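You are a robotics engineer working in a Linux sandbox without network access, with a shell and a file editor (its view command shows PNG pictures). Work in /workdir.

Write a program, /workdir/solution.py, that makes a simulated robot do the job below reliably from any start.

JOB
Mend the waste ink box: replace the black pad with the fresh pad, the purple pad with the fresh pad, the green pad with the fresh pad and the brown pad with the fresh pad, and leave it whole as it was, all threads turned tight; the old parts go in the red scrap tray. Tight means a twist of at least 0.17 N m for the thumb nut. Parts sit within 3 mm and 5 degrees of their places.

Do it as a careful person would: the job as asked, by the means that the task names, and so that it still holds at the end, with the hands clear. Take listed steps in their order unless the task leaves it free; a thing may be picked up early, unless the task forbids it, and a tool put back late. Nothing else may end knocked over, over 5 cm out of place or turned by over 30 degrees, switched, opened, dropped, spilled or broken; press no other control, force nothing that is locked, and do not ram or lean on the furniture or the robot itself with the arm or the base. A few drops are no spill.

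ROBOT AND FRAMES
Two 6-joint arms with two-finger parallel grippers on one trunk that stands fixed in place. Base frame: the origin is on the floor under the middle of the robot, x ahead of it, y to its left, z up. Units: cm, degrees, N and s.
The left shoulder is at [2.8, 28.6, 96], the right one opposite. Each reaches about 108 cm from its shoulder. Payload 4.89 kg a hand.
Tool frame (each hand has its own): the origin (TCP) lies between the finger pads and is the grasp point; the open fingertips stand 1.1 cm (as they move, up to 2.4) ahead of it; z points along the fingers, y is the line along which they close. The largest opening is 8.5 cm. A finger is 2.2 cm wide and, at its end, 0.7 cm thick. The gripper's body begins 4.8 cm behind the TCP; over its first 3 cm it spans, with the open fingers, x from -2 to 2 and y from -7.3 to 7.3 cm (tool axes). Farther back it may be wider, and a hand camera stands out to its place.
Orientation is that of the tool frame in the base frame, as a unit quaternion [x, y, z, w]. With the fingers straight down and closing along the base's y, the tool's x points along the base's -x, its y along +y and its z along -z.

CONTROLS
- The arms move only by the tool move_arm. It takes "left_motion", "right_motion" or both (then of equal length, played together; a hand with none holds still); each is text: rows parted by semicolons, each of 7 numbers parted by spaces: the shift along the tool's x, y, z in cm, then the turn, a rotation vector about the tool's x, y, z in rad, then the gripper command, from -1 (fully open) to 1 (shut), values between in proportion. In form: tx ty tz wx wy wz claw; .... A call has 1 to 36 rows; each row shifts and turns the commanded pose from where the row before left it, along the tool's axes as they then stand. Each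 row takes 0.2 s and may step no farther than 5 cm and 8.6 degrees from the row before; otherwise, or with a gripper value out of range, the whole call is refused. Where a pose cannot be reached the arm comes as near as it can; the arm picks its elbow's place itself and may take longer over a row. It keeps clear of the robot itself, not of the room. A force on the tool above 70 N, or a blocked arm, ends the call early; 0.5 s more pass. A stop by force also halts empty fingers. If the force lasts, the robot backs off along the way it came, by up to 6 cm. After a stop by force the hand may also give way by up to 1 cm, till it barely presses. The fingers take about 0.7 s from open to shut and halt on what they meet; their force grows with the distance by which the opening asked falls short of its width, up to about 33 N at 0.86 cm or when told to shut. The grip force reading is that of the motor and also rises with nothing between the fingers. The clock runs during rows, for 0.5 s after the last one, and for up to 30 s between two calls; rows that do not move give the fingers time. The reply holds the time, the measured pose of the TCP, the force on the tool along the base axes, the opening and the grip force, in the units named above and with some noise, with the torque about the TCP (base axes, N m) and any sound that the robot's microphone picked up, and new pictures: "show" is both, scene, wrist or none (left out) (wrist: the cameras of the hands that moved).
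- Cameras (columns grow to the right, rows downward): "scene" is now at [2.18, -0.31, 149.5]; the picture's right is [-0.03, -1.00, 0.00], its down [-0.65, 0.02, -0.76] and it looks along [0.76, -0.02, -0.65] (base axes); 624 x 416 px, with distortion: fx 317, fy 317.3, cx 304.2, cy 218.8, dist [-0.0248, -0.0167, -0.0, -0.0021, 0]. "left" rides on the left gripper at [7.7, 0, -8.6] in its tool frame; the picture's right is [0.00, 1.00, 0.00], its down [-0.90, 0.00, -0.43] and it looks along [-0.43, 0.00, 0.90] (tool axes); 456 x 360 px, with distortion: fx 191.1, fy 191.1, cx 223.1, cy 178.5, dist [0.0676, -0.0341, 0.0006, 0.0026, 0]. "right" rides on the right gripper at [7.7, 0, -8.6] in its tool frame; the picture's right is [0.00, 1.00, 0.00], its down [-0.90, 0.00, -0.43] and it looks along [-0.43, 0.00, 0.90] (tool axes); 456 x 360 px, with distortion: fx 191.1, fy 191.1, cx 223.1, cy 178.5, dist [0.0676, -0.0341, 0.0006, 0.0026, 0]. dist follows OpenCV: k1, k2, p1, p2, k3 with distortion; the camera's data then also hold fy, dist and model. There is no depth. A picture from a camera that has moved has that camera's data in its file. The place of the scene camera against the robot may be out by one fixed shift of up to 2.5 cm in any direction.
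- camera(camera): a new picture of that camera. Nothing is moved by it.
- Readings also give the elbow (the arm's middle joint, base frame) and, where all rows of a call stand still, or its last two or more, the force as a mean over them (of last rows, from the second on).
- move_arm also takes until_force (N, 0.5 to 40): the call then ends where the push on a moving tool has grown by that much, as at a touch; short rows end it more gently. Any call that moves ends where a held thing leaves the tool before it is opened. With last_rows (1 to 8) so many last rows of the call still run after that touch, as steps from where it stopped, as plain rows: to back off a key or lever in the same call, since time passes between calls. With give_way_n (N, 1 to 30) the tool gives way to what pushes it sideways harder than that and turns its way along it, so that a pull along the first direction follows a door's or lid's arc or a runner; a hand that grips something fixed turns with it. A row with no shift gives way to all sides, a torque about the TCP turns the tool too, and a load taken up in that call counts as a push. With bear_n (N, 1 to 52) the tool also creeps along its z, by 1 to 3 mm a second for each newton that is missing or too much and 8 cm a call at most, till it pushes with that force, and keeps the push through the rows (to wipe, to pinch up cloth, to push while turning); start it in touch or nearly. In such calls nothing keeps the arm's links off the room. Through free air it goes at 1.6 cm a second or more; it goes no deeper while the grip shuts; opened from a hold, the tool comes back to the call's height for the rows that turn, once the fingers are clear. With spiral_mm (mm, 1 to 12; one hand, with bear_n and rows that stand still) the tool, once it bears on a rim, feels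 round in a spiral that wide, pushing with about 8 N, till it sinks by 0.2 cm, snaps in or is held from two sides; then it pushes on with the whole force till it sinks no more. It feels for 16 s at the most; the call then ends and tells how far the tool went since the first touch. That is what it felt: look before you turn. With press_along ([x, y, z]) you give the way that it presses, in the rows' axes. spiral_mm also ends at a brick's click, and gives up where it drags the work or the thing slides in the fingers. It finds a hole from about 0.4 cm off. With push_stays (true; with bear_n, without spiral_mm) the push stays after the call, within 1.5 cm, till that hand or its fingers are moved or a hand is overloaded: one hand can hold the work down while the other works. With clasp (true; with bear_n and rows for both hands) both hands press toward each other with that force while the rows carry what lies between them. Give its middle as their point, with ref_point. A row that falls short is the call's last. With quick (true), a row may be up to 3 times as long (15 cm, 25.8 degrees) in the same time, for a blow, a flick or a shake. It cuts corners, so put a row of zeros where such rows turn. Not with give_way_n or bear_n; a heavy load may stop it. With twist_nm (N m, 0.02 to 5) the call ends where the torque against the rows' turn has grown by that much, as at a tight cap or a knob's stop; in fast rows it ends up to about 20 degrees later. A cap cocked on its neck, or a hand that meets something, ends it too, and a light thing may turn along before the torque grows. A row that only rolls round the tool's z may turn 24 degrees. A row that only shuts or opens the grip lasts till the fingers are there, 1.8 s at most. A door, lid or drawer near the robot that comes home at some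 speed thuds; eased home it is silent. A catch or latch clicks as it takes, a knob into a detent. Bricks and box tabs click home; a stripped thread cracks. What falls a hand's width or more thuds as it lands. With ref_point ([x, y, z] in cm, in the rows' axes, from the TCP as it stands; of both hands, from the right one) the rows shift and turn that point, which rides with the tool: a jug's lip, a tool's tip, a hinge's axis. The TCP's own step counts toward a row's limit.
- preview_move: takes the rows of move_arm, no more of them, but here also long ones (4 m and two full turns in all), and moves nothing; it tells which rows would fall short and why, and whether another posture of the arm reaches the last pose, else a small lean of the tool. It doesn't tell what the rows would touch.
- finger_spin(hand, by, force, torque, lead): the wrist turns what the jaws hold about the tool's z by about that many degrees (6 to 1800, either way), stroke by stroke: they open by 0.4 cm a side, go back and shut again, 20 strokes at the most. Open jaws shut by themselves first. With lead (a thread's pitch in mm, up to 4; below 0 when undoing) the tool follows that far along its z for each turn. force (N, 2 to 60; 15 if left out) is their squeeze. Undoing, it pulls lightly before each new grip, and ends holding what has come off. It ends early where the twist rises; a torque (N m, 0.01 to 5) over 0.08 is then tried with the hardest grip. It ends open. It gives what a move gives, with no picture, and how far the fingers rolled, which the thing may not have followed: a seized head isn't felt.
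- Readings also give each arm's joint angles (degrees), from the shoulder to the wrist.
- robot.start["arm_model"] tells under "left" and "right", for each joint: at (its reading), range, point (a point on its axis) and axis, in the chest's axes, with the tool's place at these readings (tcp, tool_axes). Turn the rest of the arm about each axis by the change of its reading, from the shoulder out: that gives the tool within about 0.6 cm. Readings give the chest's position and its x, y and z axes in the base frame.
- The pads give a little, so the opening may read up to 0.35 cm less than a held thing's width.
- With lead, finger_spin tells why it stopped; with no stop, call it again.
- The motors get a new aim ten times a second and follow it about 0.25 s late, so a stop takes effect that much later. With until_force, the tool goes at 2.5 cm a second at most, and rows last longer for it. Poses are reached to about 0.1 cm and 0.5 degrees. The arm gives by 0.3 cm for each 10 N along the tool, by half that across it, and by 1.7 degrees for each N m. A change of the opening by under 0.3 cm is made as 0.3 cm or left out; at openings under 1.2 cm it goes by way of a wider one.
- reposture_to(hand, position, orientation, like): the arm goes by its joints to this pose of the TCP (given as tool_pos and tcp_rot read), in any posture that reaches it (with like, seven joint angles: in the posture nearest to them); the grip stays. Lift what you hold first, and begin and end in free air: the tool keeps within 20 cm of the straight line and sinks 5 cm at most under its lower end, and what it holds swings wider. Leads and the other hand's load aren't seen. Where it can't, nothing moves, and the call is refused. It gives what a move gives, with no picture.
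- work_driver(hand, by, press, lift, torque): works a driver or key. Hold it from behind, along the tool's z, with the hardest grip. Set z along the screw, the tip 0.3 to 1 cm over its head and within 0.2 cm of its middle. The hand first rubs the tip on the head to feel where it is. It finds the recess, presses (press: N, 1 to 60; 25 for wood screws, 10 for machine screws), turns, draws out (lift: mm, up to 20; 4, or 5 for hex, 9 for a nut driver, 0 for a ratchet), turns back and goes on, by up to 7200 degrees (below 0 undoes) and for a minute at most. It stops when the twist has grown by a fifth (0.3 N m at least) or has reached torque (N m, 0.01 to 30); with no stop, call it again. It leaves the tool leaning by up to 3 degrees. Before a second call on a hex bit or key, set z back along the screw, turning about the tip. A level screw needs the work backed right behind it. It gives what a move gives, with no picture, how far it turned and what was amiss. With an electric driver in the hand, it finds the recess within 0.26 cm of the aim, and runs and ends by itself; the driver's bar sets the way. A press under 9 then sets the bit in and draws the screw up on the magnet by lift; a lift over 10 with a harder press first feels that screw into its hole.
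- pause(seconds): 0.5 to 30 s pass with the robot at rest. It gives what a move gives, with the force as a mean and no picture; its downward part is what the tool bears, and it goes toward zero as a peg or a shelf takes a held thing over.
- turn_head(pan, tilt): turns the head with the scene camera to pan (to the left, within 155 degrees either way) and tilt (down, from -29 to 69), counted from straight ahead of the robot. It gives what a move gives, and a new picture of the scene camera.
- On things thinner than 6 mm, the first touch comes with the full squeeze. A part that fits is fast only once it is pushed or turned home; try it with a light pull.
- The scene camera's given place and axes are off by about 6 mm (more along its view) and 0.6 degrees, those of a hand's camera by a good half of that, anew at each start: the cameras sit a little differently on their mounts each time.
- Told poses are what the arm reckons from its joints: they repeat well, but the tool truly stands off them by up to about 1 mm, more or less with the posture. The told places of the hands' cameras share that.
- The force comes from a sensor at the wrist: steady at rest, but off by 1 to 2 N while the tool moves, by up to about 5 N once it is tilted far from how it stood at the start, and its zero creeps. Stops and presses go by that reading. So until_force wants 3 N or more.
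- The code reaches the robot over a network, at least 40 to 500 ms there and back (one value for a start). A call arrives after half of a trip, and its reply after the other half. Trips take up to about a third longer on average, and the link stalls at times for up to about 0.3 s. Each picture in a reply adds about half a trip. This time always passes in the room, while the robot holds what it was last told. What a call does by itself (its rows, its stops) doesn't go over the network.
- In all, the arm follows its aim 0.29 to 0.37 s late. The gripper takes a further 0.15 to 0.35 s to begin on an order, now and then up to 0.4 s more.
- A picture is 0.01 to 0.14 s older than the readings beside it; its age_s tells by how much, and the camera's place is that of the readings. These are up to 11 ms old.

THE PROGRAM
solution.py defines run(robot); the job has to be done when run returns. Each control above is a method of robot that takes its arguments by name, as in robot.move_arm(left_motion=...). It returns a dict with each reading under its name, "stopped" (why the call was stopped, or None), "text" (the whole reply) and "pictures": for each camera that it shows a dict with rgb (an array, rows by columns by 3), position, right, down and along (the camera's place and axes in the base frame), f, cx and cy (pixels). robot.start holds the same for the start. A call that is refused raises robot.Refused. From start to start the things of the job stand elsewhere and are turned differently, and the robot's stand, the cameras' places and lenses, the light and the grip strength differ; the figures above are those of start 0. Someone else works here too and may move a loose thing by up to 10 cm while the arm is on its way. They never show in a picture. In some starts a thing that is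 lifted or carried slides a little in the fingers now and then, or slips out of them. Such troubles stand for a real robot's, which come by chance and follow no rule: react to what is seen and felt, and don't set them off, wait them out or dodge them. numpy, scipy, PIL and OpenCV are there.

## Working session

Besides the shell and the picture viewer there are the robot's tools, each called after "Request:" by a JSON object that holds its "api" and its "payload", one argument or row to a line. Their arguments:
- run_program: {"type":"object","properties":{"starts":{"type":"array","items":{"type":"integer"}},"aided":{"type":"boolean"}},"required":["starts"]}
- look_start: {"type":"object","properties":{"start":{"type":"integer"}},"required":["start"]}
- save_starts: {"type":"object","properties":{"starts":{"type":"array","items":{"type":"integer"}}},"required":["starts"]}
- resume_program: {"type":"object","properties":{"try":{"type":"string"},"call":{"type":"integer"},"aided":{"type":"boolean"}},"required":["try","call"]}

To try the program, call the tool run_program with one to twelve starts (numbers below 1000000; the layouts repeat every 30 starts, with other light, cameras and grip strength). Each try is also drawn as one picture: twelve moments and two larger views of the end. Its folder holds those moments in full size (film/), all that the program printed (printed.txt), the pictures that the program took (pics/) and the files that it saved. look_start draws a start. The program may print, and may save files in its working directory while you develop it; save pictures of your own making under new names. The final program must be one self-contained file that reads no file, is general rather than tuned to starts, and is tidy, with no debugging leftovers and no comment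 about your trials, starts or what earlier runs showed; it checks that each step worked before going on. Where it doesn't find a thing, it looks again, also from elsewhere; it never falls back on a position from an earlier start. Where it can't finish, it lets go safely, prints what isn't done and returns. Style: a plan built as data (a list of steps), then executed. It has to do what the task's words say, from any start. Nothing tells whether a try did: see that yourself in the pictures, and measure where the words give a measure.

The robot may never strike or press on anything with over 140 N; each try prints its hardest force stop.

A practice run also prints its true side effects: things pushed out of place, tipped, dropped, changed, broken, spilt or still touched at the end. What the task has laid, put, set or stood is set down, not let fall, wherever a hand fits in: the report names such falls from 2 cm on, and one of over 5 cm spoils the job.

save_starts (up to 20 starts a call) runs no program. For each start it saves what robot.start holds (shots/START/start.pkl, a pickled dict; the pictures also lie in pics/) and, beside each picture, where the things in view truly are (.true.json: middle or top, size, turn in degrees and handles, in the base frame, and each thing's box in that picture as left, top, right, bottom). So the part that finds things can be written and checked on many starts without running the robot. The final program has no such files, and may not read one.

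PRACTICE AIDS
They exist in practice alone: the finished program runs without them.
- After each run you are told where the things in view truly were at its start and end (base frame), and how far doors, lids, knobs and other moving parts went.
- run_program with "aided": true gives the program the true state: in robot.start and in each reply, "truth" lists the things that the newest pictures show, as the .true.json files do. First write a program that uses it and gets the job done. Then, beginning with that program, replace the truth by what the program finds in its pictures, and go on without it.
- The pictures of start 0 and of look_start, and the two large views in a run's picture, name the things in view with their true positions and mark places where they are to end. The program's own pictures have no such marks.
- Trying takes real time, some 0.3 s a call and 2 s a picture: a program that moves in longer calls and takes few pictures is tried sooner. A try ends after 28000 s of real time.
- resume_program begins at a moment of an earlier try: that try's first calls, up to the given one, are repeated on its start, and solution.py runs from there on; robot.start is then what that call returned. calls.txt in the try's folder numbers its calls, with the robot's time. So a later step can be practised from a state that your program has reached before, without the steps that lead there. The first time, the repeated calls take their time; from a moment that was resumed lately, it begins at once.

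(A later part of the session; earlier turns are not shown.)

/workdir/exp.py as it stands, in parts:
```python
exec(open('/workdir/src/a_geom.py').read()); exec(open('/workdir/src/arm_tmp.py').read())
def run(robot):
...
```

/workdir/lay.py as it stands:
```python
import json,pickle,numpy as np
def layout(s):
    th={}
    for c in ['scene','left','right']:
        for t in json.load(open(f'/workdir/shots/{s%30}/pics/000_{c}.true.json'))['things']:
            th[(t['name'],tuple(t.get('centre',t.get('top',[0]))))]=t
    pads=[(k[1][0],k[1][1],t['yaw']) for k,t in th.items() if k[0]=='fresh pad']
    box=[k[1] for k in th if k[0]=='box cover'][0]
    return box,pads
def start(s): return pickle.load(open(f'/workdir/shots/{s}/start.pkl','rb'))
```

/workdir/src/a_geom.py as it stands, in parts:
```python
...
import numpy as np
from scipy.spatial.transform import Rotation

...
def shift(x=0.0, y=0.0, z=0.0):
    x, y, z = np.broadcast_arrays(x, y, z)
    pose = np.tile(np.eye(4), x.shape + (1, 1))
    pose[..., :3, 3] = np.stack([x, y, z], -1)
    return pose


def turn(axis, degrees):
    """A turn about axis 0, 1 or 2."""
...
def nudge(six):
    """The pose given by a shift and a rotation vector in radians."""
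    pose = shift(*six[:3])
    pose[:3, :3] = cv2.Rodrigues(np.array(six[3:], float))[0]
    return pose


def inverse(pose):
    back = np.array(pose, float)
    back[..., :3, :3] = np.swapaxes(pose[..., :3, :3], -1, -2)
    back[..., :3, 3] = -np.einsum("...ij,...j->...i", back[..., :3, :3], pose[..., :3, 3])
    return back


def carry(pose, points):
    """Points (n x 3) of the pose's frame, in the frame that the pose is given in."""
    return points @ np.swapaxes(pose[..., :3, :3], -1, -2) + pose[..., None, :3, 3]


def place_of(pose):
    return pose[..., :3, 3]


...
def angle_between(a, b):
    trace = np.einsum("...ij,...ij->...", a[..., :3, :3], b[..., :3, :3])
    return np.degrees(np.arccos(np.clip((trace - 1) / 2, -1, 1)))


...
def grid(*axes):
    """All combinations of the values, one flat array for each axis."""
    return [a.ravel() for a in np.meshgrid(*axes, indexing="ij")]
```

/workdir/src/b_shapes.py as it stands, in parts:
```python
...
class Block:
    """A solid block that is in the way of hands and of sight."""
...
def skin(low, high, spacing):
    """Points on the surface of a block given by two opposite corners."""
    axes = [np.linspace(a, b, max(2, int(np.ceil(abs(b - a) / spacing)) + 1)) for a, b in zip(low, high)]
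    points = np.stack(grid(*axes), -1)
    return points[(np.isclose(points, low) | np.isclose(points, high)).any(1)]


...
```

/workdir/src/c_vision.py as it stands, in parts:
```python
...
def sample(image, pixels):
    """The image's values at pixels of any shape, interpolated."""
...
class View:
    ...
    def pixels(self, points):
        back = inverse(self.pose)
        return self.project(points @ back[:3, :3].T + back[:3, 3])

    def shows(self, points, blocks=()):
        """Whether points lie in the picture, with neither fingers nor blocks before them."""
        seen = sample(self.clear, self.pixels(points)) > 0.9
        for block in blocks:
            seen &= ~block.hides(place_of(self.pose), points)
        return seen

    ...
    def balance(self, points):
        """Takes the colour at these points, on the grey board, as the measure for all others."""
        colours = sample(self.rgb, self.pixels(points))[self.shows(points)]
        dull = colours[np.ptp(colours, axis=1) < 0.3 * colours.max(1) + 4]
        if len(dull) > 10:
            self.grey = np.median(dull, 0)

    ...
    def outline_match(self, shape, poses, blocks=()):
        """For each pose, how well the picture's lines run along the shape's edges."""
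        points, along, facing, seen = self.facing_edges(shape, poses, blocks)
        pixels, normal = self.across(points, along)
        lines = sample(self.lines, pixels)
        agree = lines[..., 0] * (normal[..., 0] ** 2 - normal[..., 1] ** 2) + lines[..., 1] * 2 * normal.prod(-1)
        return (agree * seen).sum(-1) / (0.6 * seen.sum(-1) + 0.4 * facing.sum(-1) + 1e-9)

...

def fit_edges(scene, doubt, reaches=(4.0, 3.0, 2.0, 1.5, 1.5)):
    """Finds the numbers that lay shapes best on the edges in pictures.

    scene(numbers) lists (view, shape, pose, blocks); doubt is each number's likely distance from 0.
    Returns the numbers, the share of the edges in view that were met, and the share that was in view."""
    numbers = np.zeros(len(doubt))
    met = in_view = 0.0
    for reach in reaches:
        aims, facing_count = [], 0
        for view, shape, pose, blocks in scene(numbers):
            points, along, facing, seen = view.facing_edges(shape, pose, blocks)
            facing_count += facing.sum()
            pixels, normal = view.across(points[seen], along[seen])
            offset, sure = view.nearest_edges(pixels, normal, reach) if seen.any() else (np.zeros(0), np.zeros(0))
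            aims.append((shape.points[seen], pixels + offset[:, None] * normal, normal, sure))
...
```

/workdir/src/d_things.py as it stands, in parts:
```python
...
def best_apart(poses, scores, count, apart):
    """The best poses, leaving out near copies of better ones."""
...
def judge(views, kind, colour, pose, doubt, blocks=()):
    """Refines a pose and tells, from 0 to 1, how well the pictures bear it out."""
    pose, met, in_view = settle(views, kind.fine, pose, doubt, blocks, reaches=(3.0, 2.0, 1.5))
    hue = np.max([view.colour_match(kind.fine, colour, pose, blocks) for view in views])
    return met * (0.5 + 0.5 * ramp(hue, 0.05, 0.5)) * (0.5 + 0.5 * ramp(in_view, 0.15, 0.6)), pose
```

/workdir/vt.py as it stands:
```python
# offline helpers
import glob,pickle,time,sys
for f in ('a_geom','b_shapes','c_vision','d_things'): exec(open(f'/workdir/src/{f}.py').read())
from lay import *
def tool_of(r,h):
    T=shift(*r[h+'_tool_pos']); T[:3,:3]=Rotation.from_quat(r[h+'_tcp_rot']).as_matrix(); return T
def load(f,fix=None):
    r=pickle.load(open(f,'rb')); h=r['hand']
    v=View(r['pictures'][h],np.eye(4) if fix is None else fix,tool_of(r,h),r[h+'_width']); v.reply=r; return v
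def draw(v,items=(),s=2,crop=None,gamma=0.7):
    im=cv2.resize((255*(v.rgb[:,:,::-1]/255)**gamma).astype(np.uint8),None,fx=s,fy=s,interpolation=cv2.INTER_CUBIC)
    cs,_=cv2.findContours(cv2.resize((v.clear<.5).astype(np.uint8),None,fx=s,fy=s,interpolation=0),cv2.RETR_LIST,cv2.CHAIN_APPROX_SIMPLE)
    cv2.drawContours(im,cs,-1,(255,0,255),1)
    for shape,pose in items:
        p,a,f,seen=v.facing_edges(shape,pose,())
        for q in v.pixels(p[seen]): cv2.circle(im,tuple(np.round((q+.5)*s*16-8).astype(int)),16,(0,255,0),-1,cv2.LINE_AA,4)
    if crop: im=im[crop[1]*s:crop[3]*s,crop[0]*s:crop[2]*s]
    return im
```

View /workdir/tmp/a.png

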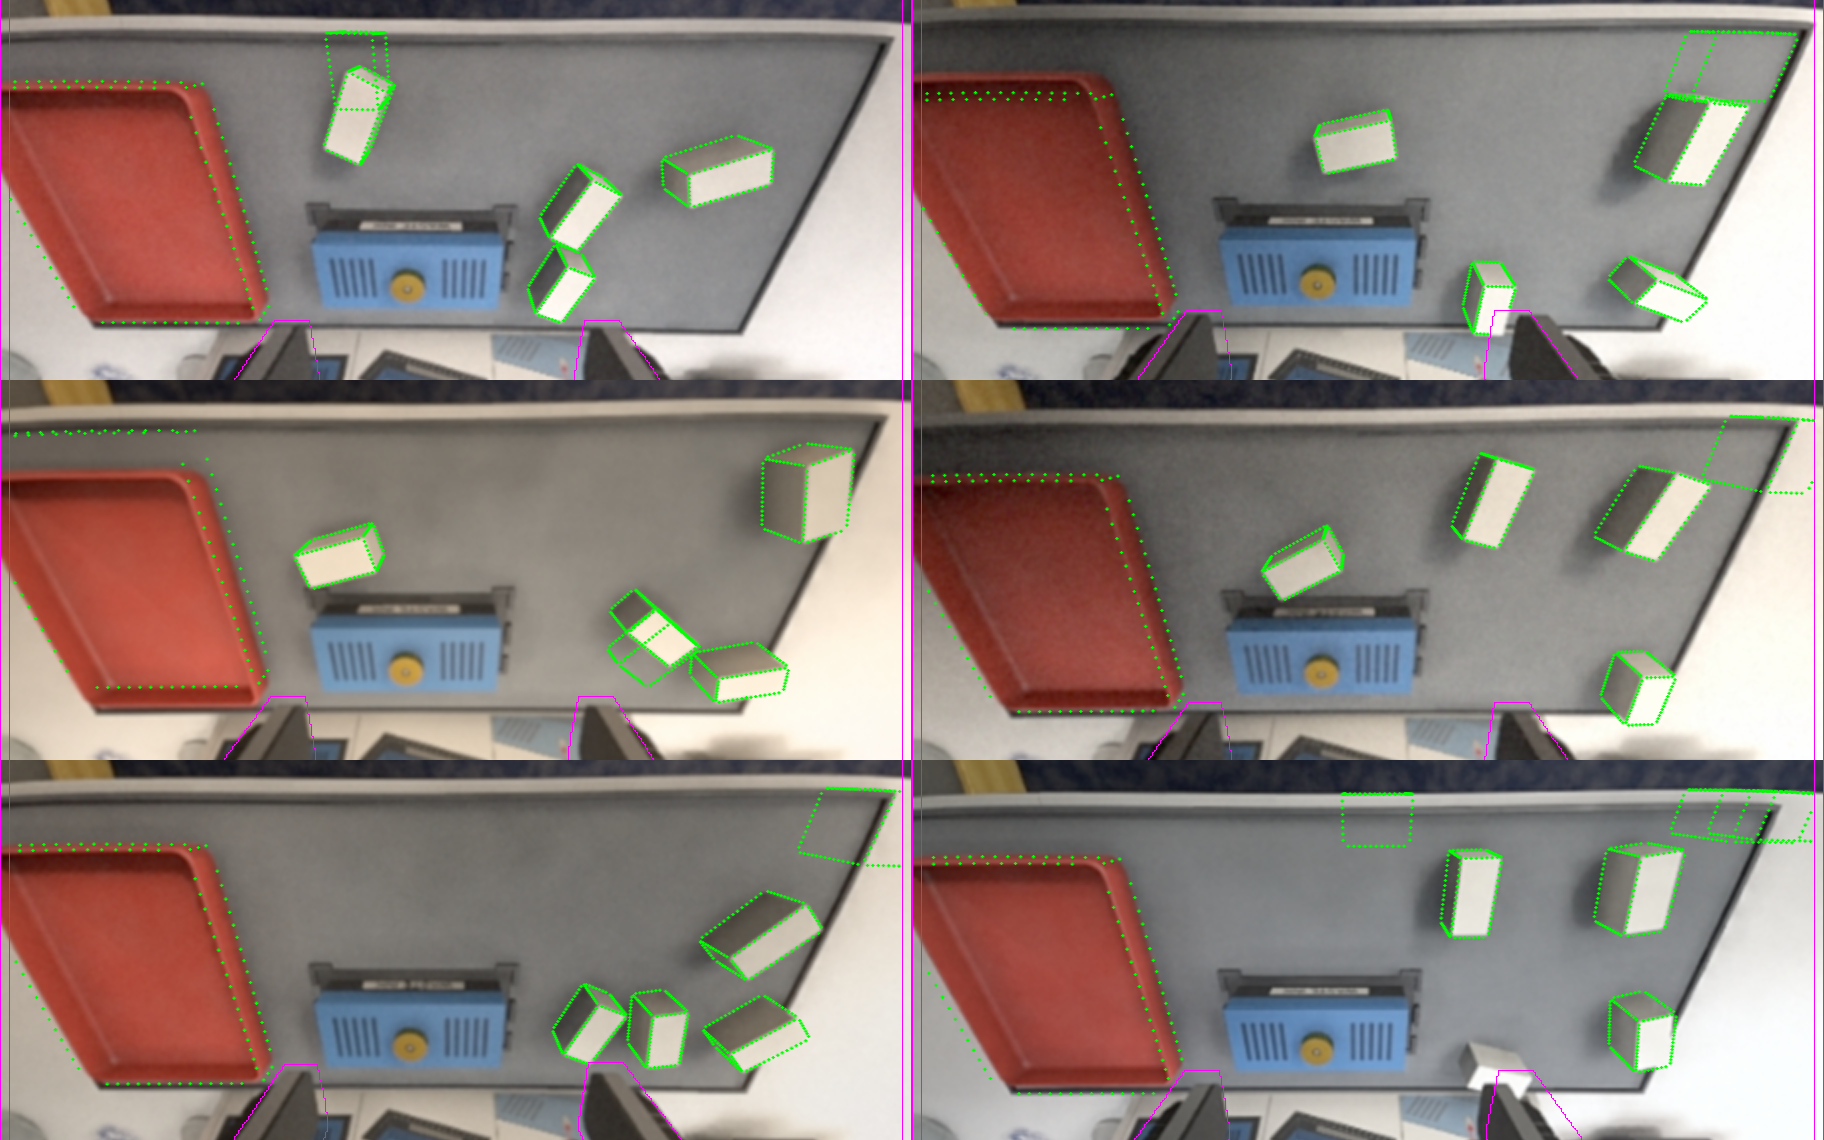

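```bash
cd /workdir; cat > src/e_calib.py <<'EOF'
def calibrate(views, box, height_known):
    """Finds together the box's frame and how the camera truly sits on the hand, from views of the shut box."""
    doubt = np.array([2, 2, 1e-3 if height_known else 1, 0.05, 0.1, 0.1, 0.5, 0.5, 0.7, 0.007, 0.007, 0.007])
    corners = skin(-COVER.size / 2, COVER.size / 2, 99)

    def unpack(numbers):
        frame = box @ nudge([*numbers[:3], 0, 0, numbers[3]])
        return frame, frame @ shift(*numbers[4:6]) @ COVER_SEAT, nudge(numbers[6:])

    # First each view by itself, as the camera may be off by more than edges can be followed.
    seen = []
    for view in views:
        poses = box @ shift(*grid(*[np.arange(-1.8, 1.81, 0.3)] * 3)) @ COVER_SEAT
        scores = view.outline_match(COVER.coarse, poses) + view.outline_match(NUT.coarse, poses @ inverse(COVER_SEAT) @ NUT_SEAT)
        _, pose = max((judge([view], COVER, "blue", pose, (0.5, 0.5, 0.5, 0.5, 0.5, 3)) for pose in best_apart(poses, scores, 4, 0.5)),
                      key=lambda sighting: sighting[0])
        seen.append(carry(inverse(view.pose) @ pose, corners))

    def gaps(numbers):
        _, cover, fix = unpack(numbers)
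        gap = [(carry(inverse(view.told @ fix) @ cover, corners) - points) / 0.3 for view, points in zip(views, seen)]
        return np.concatenate([np.ravel(gap), numbers / doubt])

    first = least_squares(gaps, np.zeros(len(doubt)), x_scale=doubt, loss="soft_l1").x

    def scene(numbers):
        frame, cover, fix = unpack(numbers)
        nut = frame @ NUT_SEAT
        for view in views:
            view.fix = fix
        return ([(view, COVER.fine, cover, [Block(nut, NUT.size + 0.2)]) for view in views]
                + [(view, NUT.fine, nut, []) for view in views])

    numbers, met, _ = fit_edges(scene, doubt, (3.0, 2.0, 1.5, 1.5), first)
    frame, _, fix = unpack(numbers)
    return frame, fix, met


EOF
python3 - <<'EOF'
s=open('src/c_vision.py').read()
s=s.replace("def fit_edges(scene, doubt, reaches=(4.0, 3.0, 2.0, 1.5, 1.5)):","def fit_edges(scene, doubt, reaches=(4.0, 3.0, 2.0, 1.5, 1.5), first=None):")
s=s.replace("    numbers = np.zeros(len(doubt))\n","    numbers = np.zeros(len(doubt)) if first is None else first\n")
open('src/c_vision.py','w').write(s)
s=open('src/a_geom.py').read()
s=s.replace("from scipy.spatial","from scipy.optimize import least_squares\nfrom scipy.spatial")
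open('src/a_geom.py','w').write(s)
EOF
sed -i "s/'d_things')/'d_things','e_calib')/" vt.py
cat > t2.py <<'EOF'
exec(open('vt.py').read())
np.set_printoptions(suppress=True,precision=2,linewidth=200)
fixes={}
for s in (1,2,3,7,8,16):
    b,pads=layout(s); B0=shift(b[0],b[1],74.6)
    for idx,hk in (('0123',True),('01234',False),('0123',False)):
        vs=[load(f) for f in sorted(glob.glob(f'runs/009_start{s}/0[{idx}]*.pkl'))]
        for v in vs: v.balance(carry(B0,np.stack([*grid(np.arange(-15,8,2.),np.arange(-12,30,2.),[0.])],1)))
        t=time.time(); B,fix,met=calibrate(vs,B0@shift(.3,-.4,0),hk)
        print(s,idx,hk,place_of(B)-place_of(B0),round(angle_between(B,B0),2),place_of(fix),np.degrees(Rotation.from_matrix(fix[:3,:3]).as_rotvec()),round(met,2),'%.1fs'%(time.time()-t))
        if hk: fixes[s]=fix
pickle.dump(fixes,open('fixes.pkl','wb'))
for s in (1,2,3,7,8,16):
    b,pads=layout(s); B0=shift(b[0],b[1],74.6)
    for f in sorted(glob.glob(f'runs/009_start{s}/0[05]*.pkl')):
        v=load(f,fixes[s]); fl=carry(B0,np.stack([*grid(np.arange(-15,8,2.),np.arange(-12,30,2.),[0.])],1)); v.balance(fl)
        def lg(p):
            p=p[v.shows(p)]; c=np.log((sample(v.rgb,v.pixels(p))+6)/(v.grey+6)); return np.stack([c[:,1],c[:,0]-c[:,1],c[:,1]-c[:,2]],1)
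        top=np.vstack([carry(shift(p[0],p[1],76.5)@turn(2,p[2]+90),PAD.fine.spots[PAD.fine.normals[:,2]>.5]) for p in pads])
        print(s,f[-12:-4],v.grey.round(),'top',np.percentile(lg(top),[5,50,95],axis=0).T.ravel(),'board',np.percentile(lg(fl),[15,85],axis=0).T.ravel())
EOF
python3 t2.py
```

```text
1 0123 True [-0.1  -0.04 -0.  ] 0.03 [ 0.02 -0.14  0.01] [-0.4  -0.01 -0.31] 0.71 0.4s
1 01234 False [-0.12 -0.05 -0.11] 0.14 [ 0.02 -0.18  0.12] [-0.37 -0.02 -0.14] 0.73 0.5s
1 0123 False [-0.11 -0.05 -0.66] 0.07 [ 0.01 -0.37  0.6 ] [-0.23 -0.   -0.2 ] 0.72 0.4s
2 0123 True [0.11 0.01 0.  ] 0.01 [-0.06  0.35  0.93] [-0.11 -0.17 -0.05] 0.74 0.4s
2 01234 False [0.1  0.03 0.03] 0.13 [-0.06  0.36  0.9 ] [-0.13 -0.15  0.06] 0.73 0.5s
2 0123 False [0.1  0.01 0.18] 0.01 [-0.06  0.41  0.77] [-0.16 -0.18 -0.08] 0.74 0.4s
3 0123 True [ 0.03 -0.02 -0.  ] 0.15 [ 0.12 -0.04 -0.14] [-0.01 -0.06 -0.15] 0.72 0.4s
3 01234 False [ 0.04 -0.02 -0.12] 0.2 [ 0.11 -0.09 -0.03] [ 0.02 -0.04 -0.2 ] 0.73 0.5s
3 0123 False [ 0.04 -0.02 -0.53] 0.07 [ 0.12 -0.22  0.32] [ 0.14 -0.06 -0.08] 0.73 0.4s
7 0123 True [-0.05 -0.01 -0.  ] 0.05 [ 0.1  -0.18 -0.08] [ 0.34 -0.34 -0.04] 0.71 0.4s
7 01234 False [-0.05 -0.01 -0.08] 0.2 [ 0.07 -0.2  -0.  ] [ 0.37 -0.27 -0.21] 0.69 0.5s
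7 0123 False [-0.05 -0.01 -0.17] 0.02 [ 0.1  -0.24  0.08] [ 0.38 -0.34 -0.01] 0.71 0.4s
8 0123 True [-0.03 -0.1  -0.  ] 0.07 [-0.12  0.27 -0.2 ] [-0.21  0.12 -0.3 ] 0.77 0.4s
8 01234 False [-0.03 -0.11 -0.1 ] 0.38 [-0.09  0.23 -0.11] [-0.24  0.03  0.18] 0.76 0.5s
8 0123 False [-0.03 -0.11 -0.57] 0.0 [-0.13  0.08  0.3 ] [-0.05  0.13 -0.23] 0.77 0.4s
16 0123 True [ 0.1  -0.03 -0.  ] 0.2 [ 0.17 -0.15 -1.12] [-0.11  0.31 -0.08] 0.77 0.4s
16 01234 False [ 0.1  -0.03 -0.11] 0.0 [ 0.17 -0.21 -1.02] [-0.15  0.31  0.13] 0.78 0.5s
16 0123 False [ 0.1  -0.03 -0.64] 0.12 [ 0.16 -0.38 -0.55] [0.03 0.32 0.01] 0.77 0.4s
1 /00_over [103. 100.  99.] top [ 0.62  0.75  0.86 -0.    0.03  0.05  0.03  0.06  0.09] board [-0.21  0.17 -0.04  0.02 -0.04  0.02]
1 05_hover [69. 66. 65.] top [0.48 0.81 0.99 0.02 0.04 0.06 0.05 0.07 0.09] board [-0.57  0.25 -0.11  0.03 -0.15  0.02]
2 /00_over [ 99.  99. 100.] top [0.52 0.86 0.9  0.01 0.03 0.06 0.04 0.07 0.1 ] board [-0.49  0.19 -0.06  0.02 -0.04  0.04]
2 05_hover [78. 78. 77.] top [0.66 0.83 0.96 0.02 0.05 0.07 0.04 0.08 0.1 ] board [-0.31  0.24 -0.03  0.03 -0.03  0.05]
3 /00_over [105.  97.  88.] top [ 0.59  0.77  0.86 -0.01  0.03  0.04  0.03  0.06  0.08] board [-0.25  0.23 -0.07  0.02 -0.08  0.03]
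3 05_hover [93. 86. 77.] top [0.49 0.58 0.82 0.03 0.05 0.06 0.06 0.11 0.12] board [-0.29  0.13 -0.02  0.03 -0.02  0.03]
7 /00_over [99. 99. 95.] top [ 0.51  0.76  0.91 -0.01  0.06  0.07  0.02  0.07  0.08] board [-0.41  0.21 -0.02  0.04 -0.06  0.03]
7 05_hover [97. 94. 89.] top [0.05 0.59 0.66 0.02 0.05 0.06 0.05 0.07 0.09] board [-0.21  0.22 -0.03  0.02 -0.04  0.03]
8 /00_over [84. 82. 77.] top [0.71 0.82 0.9  0.02 0.03 0.04 0.04 0.04 0.06] board [-0.22  0.13 -0.03  0.03 -0.05  0.03]
8 05_hover [68. 66. 62.] top [0.55 0.71 1.01 0.04 0.05 0.05 0.04 0.05 0.06] board [-0.28  0.17 -0.01  0.04 -0.03  0.04]
16 /00_over [ 98. 100. 103.] top [0.71 0.75 0.87 0.02 0.04 0.05 0.04 0.08 0.09] board [-0.32  0.17 -0.06  0.02 -0.07  0.02]
16 05_hover [ 99. 102. 103.] top [0.65 0.72 0.88 0.03 0.05 0.06 0.03 0.07 0.08] board [-0.27  0.2  -0.01  0.02 -0.02  0.02]
```

```bash
cd /workdir && ls -la . src runs && cat src/a_geom.py src/b_shapes.py
```

```text
.:
total 76
drwxr-xr-x  8 agent agent 4096 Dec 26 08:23 .
drwxr-xr-x 22 root  root  4096 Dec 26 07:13 ..
-rw-r--r--  1 agent agent 2879 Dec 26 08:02 devlib.py
-rw-r--r--  1 agent agent 2222 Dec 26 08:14 exp.py
-rw-r--r--  1 agent agent 1094 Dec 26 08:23 fixes.pkl
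-rw-r--r--  1 agent agent    0 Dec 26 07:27 head.py
-rw-r--r--  1 agent agent  487 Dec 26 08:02 lay.py
-rw-r--r--  1 agent agent  739 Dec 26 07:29 mont.py
drwxr-xr-x  2 agent agent 4096 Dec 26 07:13 pics
drwxr-xr-x 14 agent agent 4096 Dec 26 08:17 runs
drwxr-xr-x 32 agent agent 4096 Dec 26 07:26 shots
-rw-r--r--  1 agent agent 5101 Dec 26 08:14 solution.py
drwxr-xr-x  2 agent agent 4096 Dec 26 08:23 src
drwxr-xr-x  3 agent agent 4096 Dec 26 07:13 start0
-rw-r--r--  1 agent agent  813 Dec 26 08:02 t1.py
-rw-r--r--  1 agent agent 1447 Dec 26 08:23 t2.py
-rw-r--r--  1 agent agent 1533 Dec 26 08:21 t3.py
drwxr-xr-x  2 agent agent 4096 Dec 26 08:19 tmp
-rw-r--r--  1 agent agent 1086 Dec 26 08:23 vt.py

runs:
total 56
drwxr-xr-x 14 agent agent 4096 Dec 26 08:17 .
drwxr-xr-x  8 agent agent 4096 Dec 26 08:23 ..
drwxr-xr-x  3 agent agent 4096 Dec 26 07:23 002_start1
drwxr-xr-x  4 agent agent 4096 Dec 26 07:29 004_start0
drwxr-xr-x  4 agent agent 4096 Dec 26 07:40 005_start0
drwxr-xr-x  4 agent agent 4096 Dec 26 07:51 006_start0
drwxr-xr-x  4 agent agent 4096 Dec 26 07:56 007_start0
drwxr-xr-x  4 agent agent 4096 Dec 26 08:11 008_start0
drwxr-xr-x  4 agent agent 4096 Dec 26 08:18 009_start1
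drwxr-xr-x  4 agent agent 4096 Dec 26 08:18 009_start16
drwxr-xr-x  4 agent agent 4096 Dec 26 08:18 009_start2
drwxr-xr-x  4 agent agent 4096 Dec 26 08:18 009_start3
drwxr-xr-x  4 agent agent 4096 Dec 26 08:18 009_start7
drwxr-xr-x  4 agent agent 4096 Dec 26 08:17 009_start8

src:
total 44
drwxr-xr-x 2 agent agent  4096 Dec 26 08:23 .
drwxr-xr-x 8 agent agent  4096 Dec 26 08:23 ..
-rw-r--r-- 1 agent agent  3049 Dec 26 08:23 a_geom.py
-rw-r--r-- 1 agent agent  1467 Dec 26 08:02 arm_tmp.py
-rw-r--r-- 1 agent agent  4475 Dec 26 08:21 b_shapes.py
-rw-r--r-- 1 agent agent 11378 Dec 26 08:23 c_vision.py
-rw-r--r-- 1 agent agent  4040 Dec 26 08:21 d_things.py
-rw-r--r-- 1 agent agent  1878 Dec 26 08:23 e_calib.py
import itertools

import cv2
import numpy as np
from scipy.optimize import least_squares
from scipy.spatial.transform import Rotation

# ------------------------------------------------------------------ geometry
# Poses are 4 x 4 matrices (or stacks of them); lengths in cm, angles in degrees.

UP = np.array([0.0, 0.0, 1.0])
FINGERS_DOWN = np.diag([-1.0, 1.0, -1.0, 1.0])


def shift(x=0.0, y=0.0, z=0.0):
    x, y, z = np.broadcast_arrays(x, y, z)
    pose = np.tile(np.eye(4), x.shape + (1, 1))
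    pose[..., :3, 3] = np.stack([x, y, z], -1)
    return pose


def turn(axis, degrees):
    """A turn about axis 0, 1 or 2."""
    angle = np.radians(np.asarray(degrees, float))
    pose = np.tile(np.eye(4), angle.shape + (1, 1))
    i, j = (axis + 1) % 3, (axis + 2) % 3
    pose[..., i, i] = pose[..., j, j] = np.cos(angle)
    pose[..., j, i] = np.sin(angle)
    pose[..., i, j] = -np.sin(angle)
    return pose


def nudge(six):
    """The pose given by a shift and a rotation vector in radians."""
    pose = shift(*six[:3])
    pose[:3, :3] = cv2.Rodrigues(np.array(six[3:], float))[0]
    return pose


def inverse(pose):
    back = np.array(pose, float)
    back[..., :3, :3] = np.swapaxes(pose[..., :3, :3], -1, -2)
    back[..., :3, 3] = -np.einsum("...ij,...j->...i", back[..., :3, :3], pose[..., :3, 3])
    return back


def carry(pose, points):
    """Points (n x 3) of the pose's frame, in the frame that the pose is given in."""
    return points @ np.swapaxes(pose[..., :3, :3], -1, -2) + pose[..., None, :3, 3]


def place_of(pose):
    return pose[..., :3, 3]


def wrap(degrees):
    return (degrees + 180.0) % 360.0 - 180.0


def angle_between(a, b):
    trace = np.einsum("...ij,...ij->...", a[..., :3, :3], b[..., :3, :3])
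    return np.degrees(np.arccos(np.clip((trace - 1) / 2, -1, 1)))


def tool_pose(point, yaw=0.0, tilt=0.0):
    """Fingers down at a point, turned by yaw, then leant away from the camera's side by tilt."""
    return shift(*np.moveaxis(np.asarray(point, float), -1, 0)) @ turn(2, yaw) @ turn(1, -np.asarray(tilt)) @ FINGERS_DOWN


def yaw_of(tool):
    """The tool's turn about the vertical, whatever its lean."""
    m = tool @ FINGERS_DOWN
    return np.degrees(np.arctan2(m[..., 1, 0] - m[..., 0, 1], m[..., 0, 0] + m[..., 1, 1]))


def blend(start, end, shares):
    """Tool poses on the way from start to end; the yaw never wraps round behind the wrist."""
    shares = np.asarray(shares, float)[:, None]
    yaws = np.array([yaw_of(start), yaw_of(end)])
    leans = Rotation.from_matrix((np.stack([start, end]) @ FINGERS_DOWN @ turn(2, -yaws))[:, :3, :3]).as_rotvec()
    poses = shift(*(place_of(start) * (1 - shares) + place_of(end) * shares).T)
    poses[:, :3, :3] = Rotation.from_rotvec(leans[0] * (1 - shares) + leans[1] * shares).as_matrix()
    return poses @ turn(2, yaws[0] + (yaws[1] - yaws[0]) * shares[:, 0]) @ FINGERS_DOWN


def grid(*axes):
    """All combinations of the values, one flat array for each axis."""
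    return [a.ravel() for a in np.meshgrid(*axes, indexing="ij")]

# -------------------------------------------------------------------- shapes

class Block:
    """A solid block that is in the way of hands and of sight."""

    def __init__(self, pose, size):
        self.back, self.half = inverse(pose), np.asarray(size, float) / 2

    def distance(self, points):
        over = np.abs(points @ self.back[:3, :3].T + self.back[:3, 3]) - self.half
        return np.linalg.norm(np.maximum(over, 0), axis=-1) + np.minimum(over.max(-1), 0)

    def hides(self, eye, points):
        """Whether the block lies between the eye and each point."""
        start = self.back[:3, :3] @ eye + self.back[:3, 3]
        way = (points - eye) @ self.back[:3, :3].T + 1e-9
        near, far = (-self.half - start) / way, (self.half - start) / way
        enter, leave = np.minimum(near, far).max(-1), np.maximum(near, far).min(-1)
        return (enter < leave) & (enter > 0) & (enter < 1 - 0.15 / np.linalg.norm(way, axis=-1))


def skin(low, high, spacing):
    """Points on the surface of a block given by two opposite corners."""
    axes = [np.linspace(a, b, max(2, int(np.ceil(abs(b - a) / spacing)) + 1)) for a, b in zip(low, high)]
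    points = np.stack(grid(*axes), -1)
    return points[(np.isclose(points, low) | np.isclose(points, high)).any(1)]


class Shape:
    """What a thing looks like: points on its edges, with the faces that meet there, and on its faces."""

    def __init__(self, size, edges, faces):
        self.size = np.array(size, float)
        self.points, self.along, self.side_a, self.side_b = (np.array(part, float) for part in zip(*edges))
        self.spots, self.normals = (np.array(part, float) for part in zip(*faces))


def ring(radius, height, count, rim):
    """Edge points of a circle on an end face: its rim, or a hole in it."""
    face = UP * np.sign(height)
    for angle in np.arange(count) * 2 * np.pi / count:
        out = np.array([np.cos(angle), np.sin(angle), 0.0])
        yield out * radius + UP * height, np.cross(UP, out), face, out if rim else face


def cuboid(size, spacing, corner=0.3, hole=None):
    half, axes, edges, faces = np.array(size) / 2, np.eye(3), [], []
    for i, j, k in ((0, 1, 2), (1, 2, 0), (2, 0, 1)):
        reach = half[i] - min(corner, half[i] / 3)
        for a, b, t in itertools.product((-1, 1), (-1, 1), np.linspace(-reach, reach, max(2, round(size[i] / spacing)))):
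            edges.append((axes[i] * t + (a * axes[j] + b * axes[k]) * half, axes[i], a * axes[j], b * axes[k]))
        for a, u, v in itertools.product((-1, 1), (-0.7, -0.25, 0.25, 0.7), (-0.7, 0.0, 0.7)):
            faces.append(((a * axes[k] + u * axes[i] + v * axes[j]) * half, a * axes[k]))
    if hole:
        edges += ring(hole, half[2], 8, rim=False)
    return Shape(size, edges, faces)


def disc(size, count, hole):
    radius, half = size[0] / 2, size[2] / 2
    edges = [edge for z in (-half, half) for edge in (*ring(radius, z, count, True), *ring(hole, z, count // 3, False))]
    faces = [(point, face) for z in (-half, half) for point, _, face, _ in ring(0.65 * radius, z, 8, False)]
    faces += [(point - UP * half, out) for point, _, _, out in ring(radius, half, 12, True)]
    return Shape(size, edges, faces)


# ----------------------------------------------------------------- the hand
# Sizes in the tool's frame.

WIDEST = 8.5
FINGER_HALF = 1.1


def fingertip(opening):
    """How far the fingertips stand ahead of the TCP: they swing on links of 5.68 cm."""
    return np.sqrt(5.68 ** 2 - (opening / 2 - 0.55) ** 2) - 3.21


def hand_parts(opening):
    """Opposite corners of the blocks that make up the fingers and the palm."""
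    tip, inner = fingertip(opening), opening / 2
    parts = [((-0.9, -4.0, -7.8), (0.9, 4.0, -4.8))]
    for side in (-1, 1):
        parts += [((-FINGER_HALF, side * inner, tip - 3.8), (FINGER_HALF, side * (inner + 0.75), tip)),
                  ((-1.3, side * inner, tip - 5.5), (1.3, side * (inner + 1.9), tip - 3.5)),
                  ((-1.8, side * inner, -7.8), (1.8, side * (inner / 3 + 5.9), tip - 5.5))]
    return parts


def hand_skin(opening):
    """Points on the fingers, the palm, the wrist and the camera."""
    points = [skin(low, high, 0.6 if high[0] == FINGER_HALF else 2.2) for low, high in hand_parts(opening)]
    points.append(skin((6.2, -1.6, -10.8), (9.8, 1.6, -7.6), 1.8))
    points += [[point for point, *_ in ring(4.8, z, 10, False)] for z in (-8.0, -11.0, -15.0, -20.0)]
    return np.vstack(points)
```

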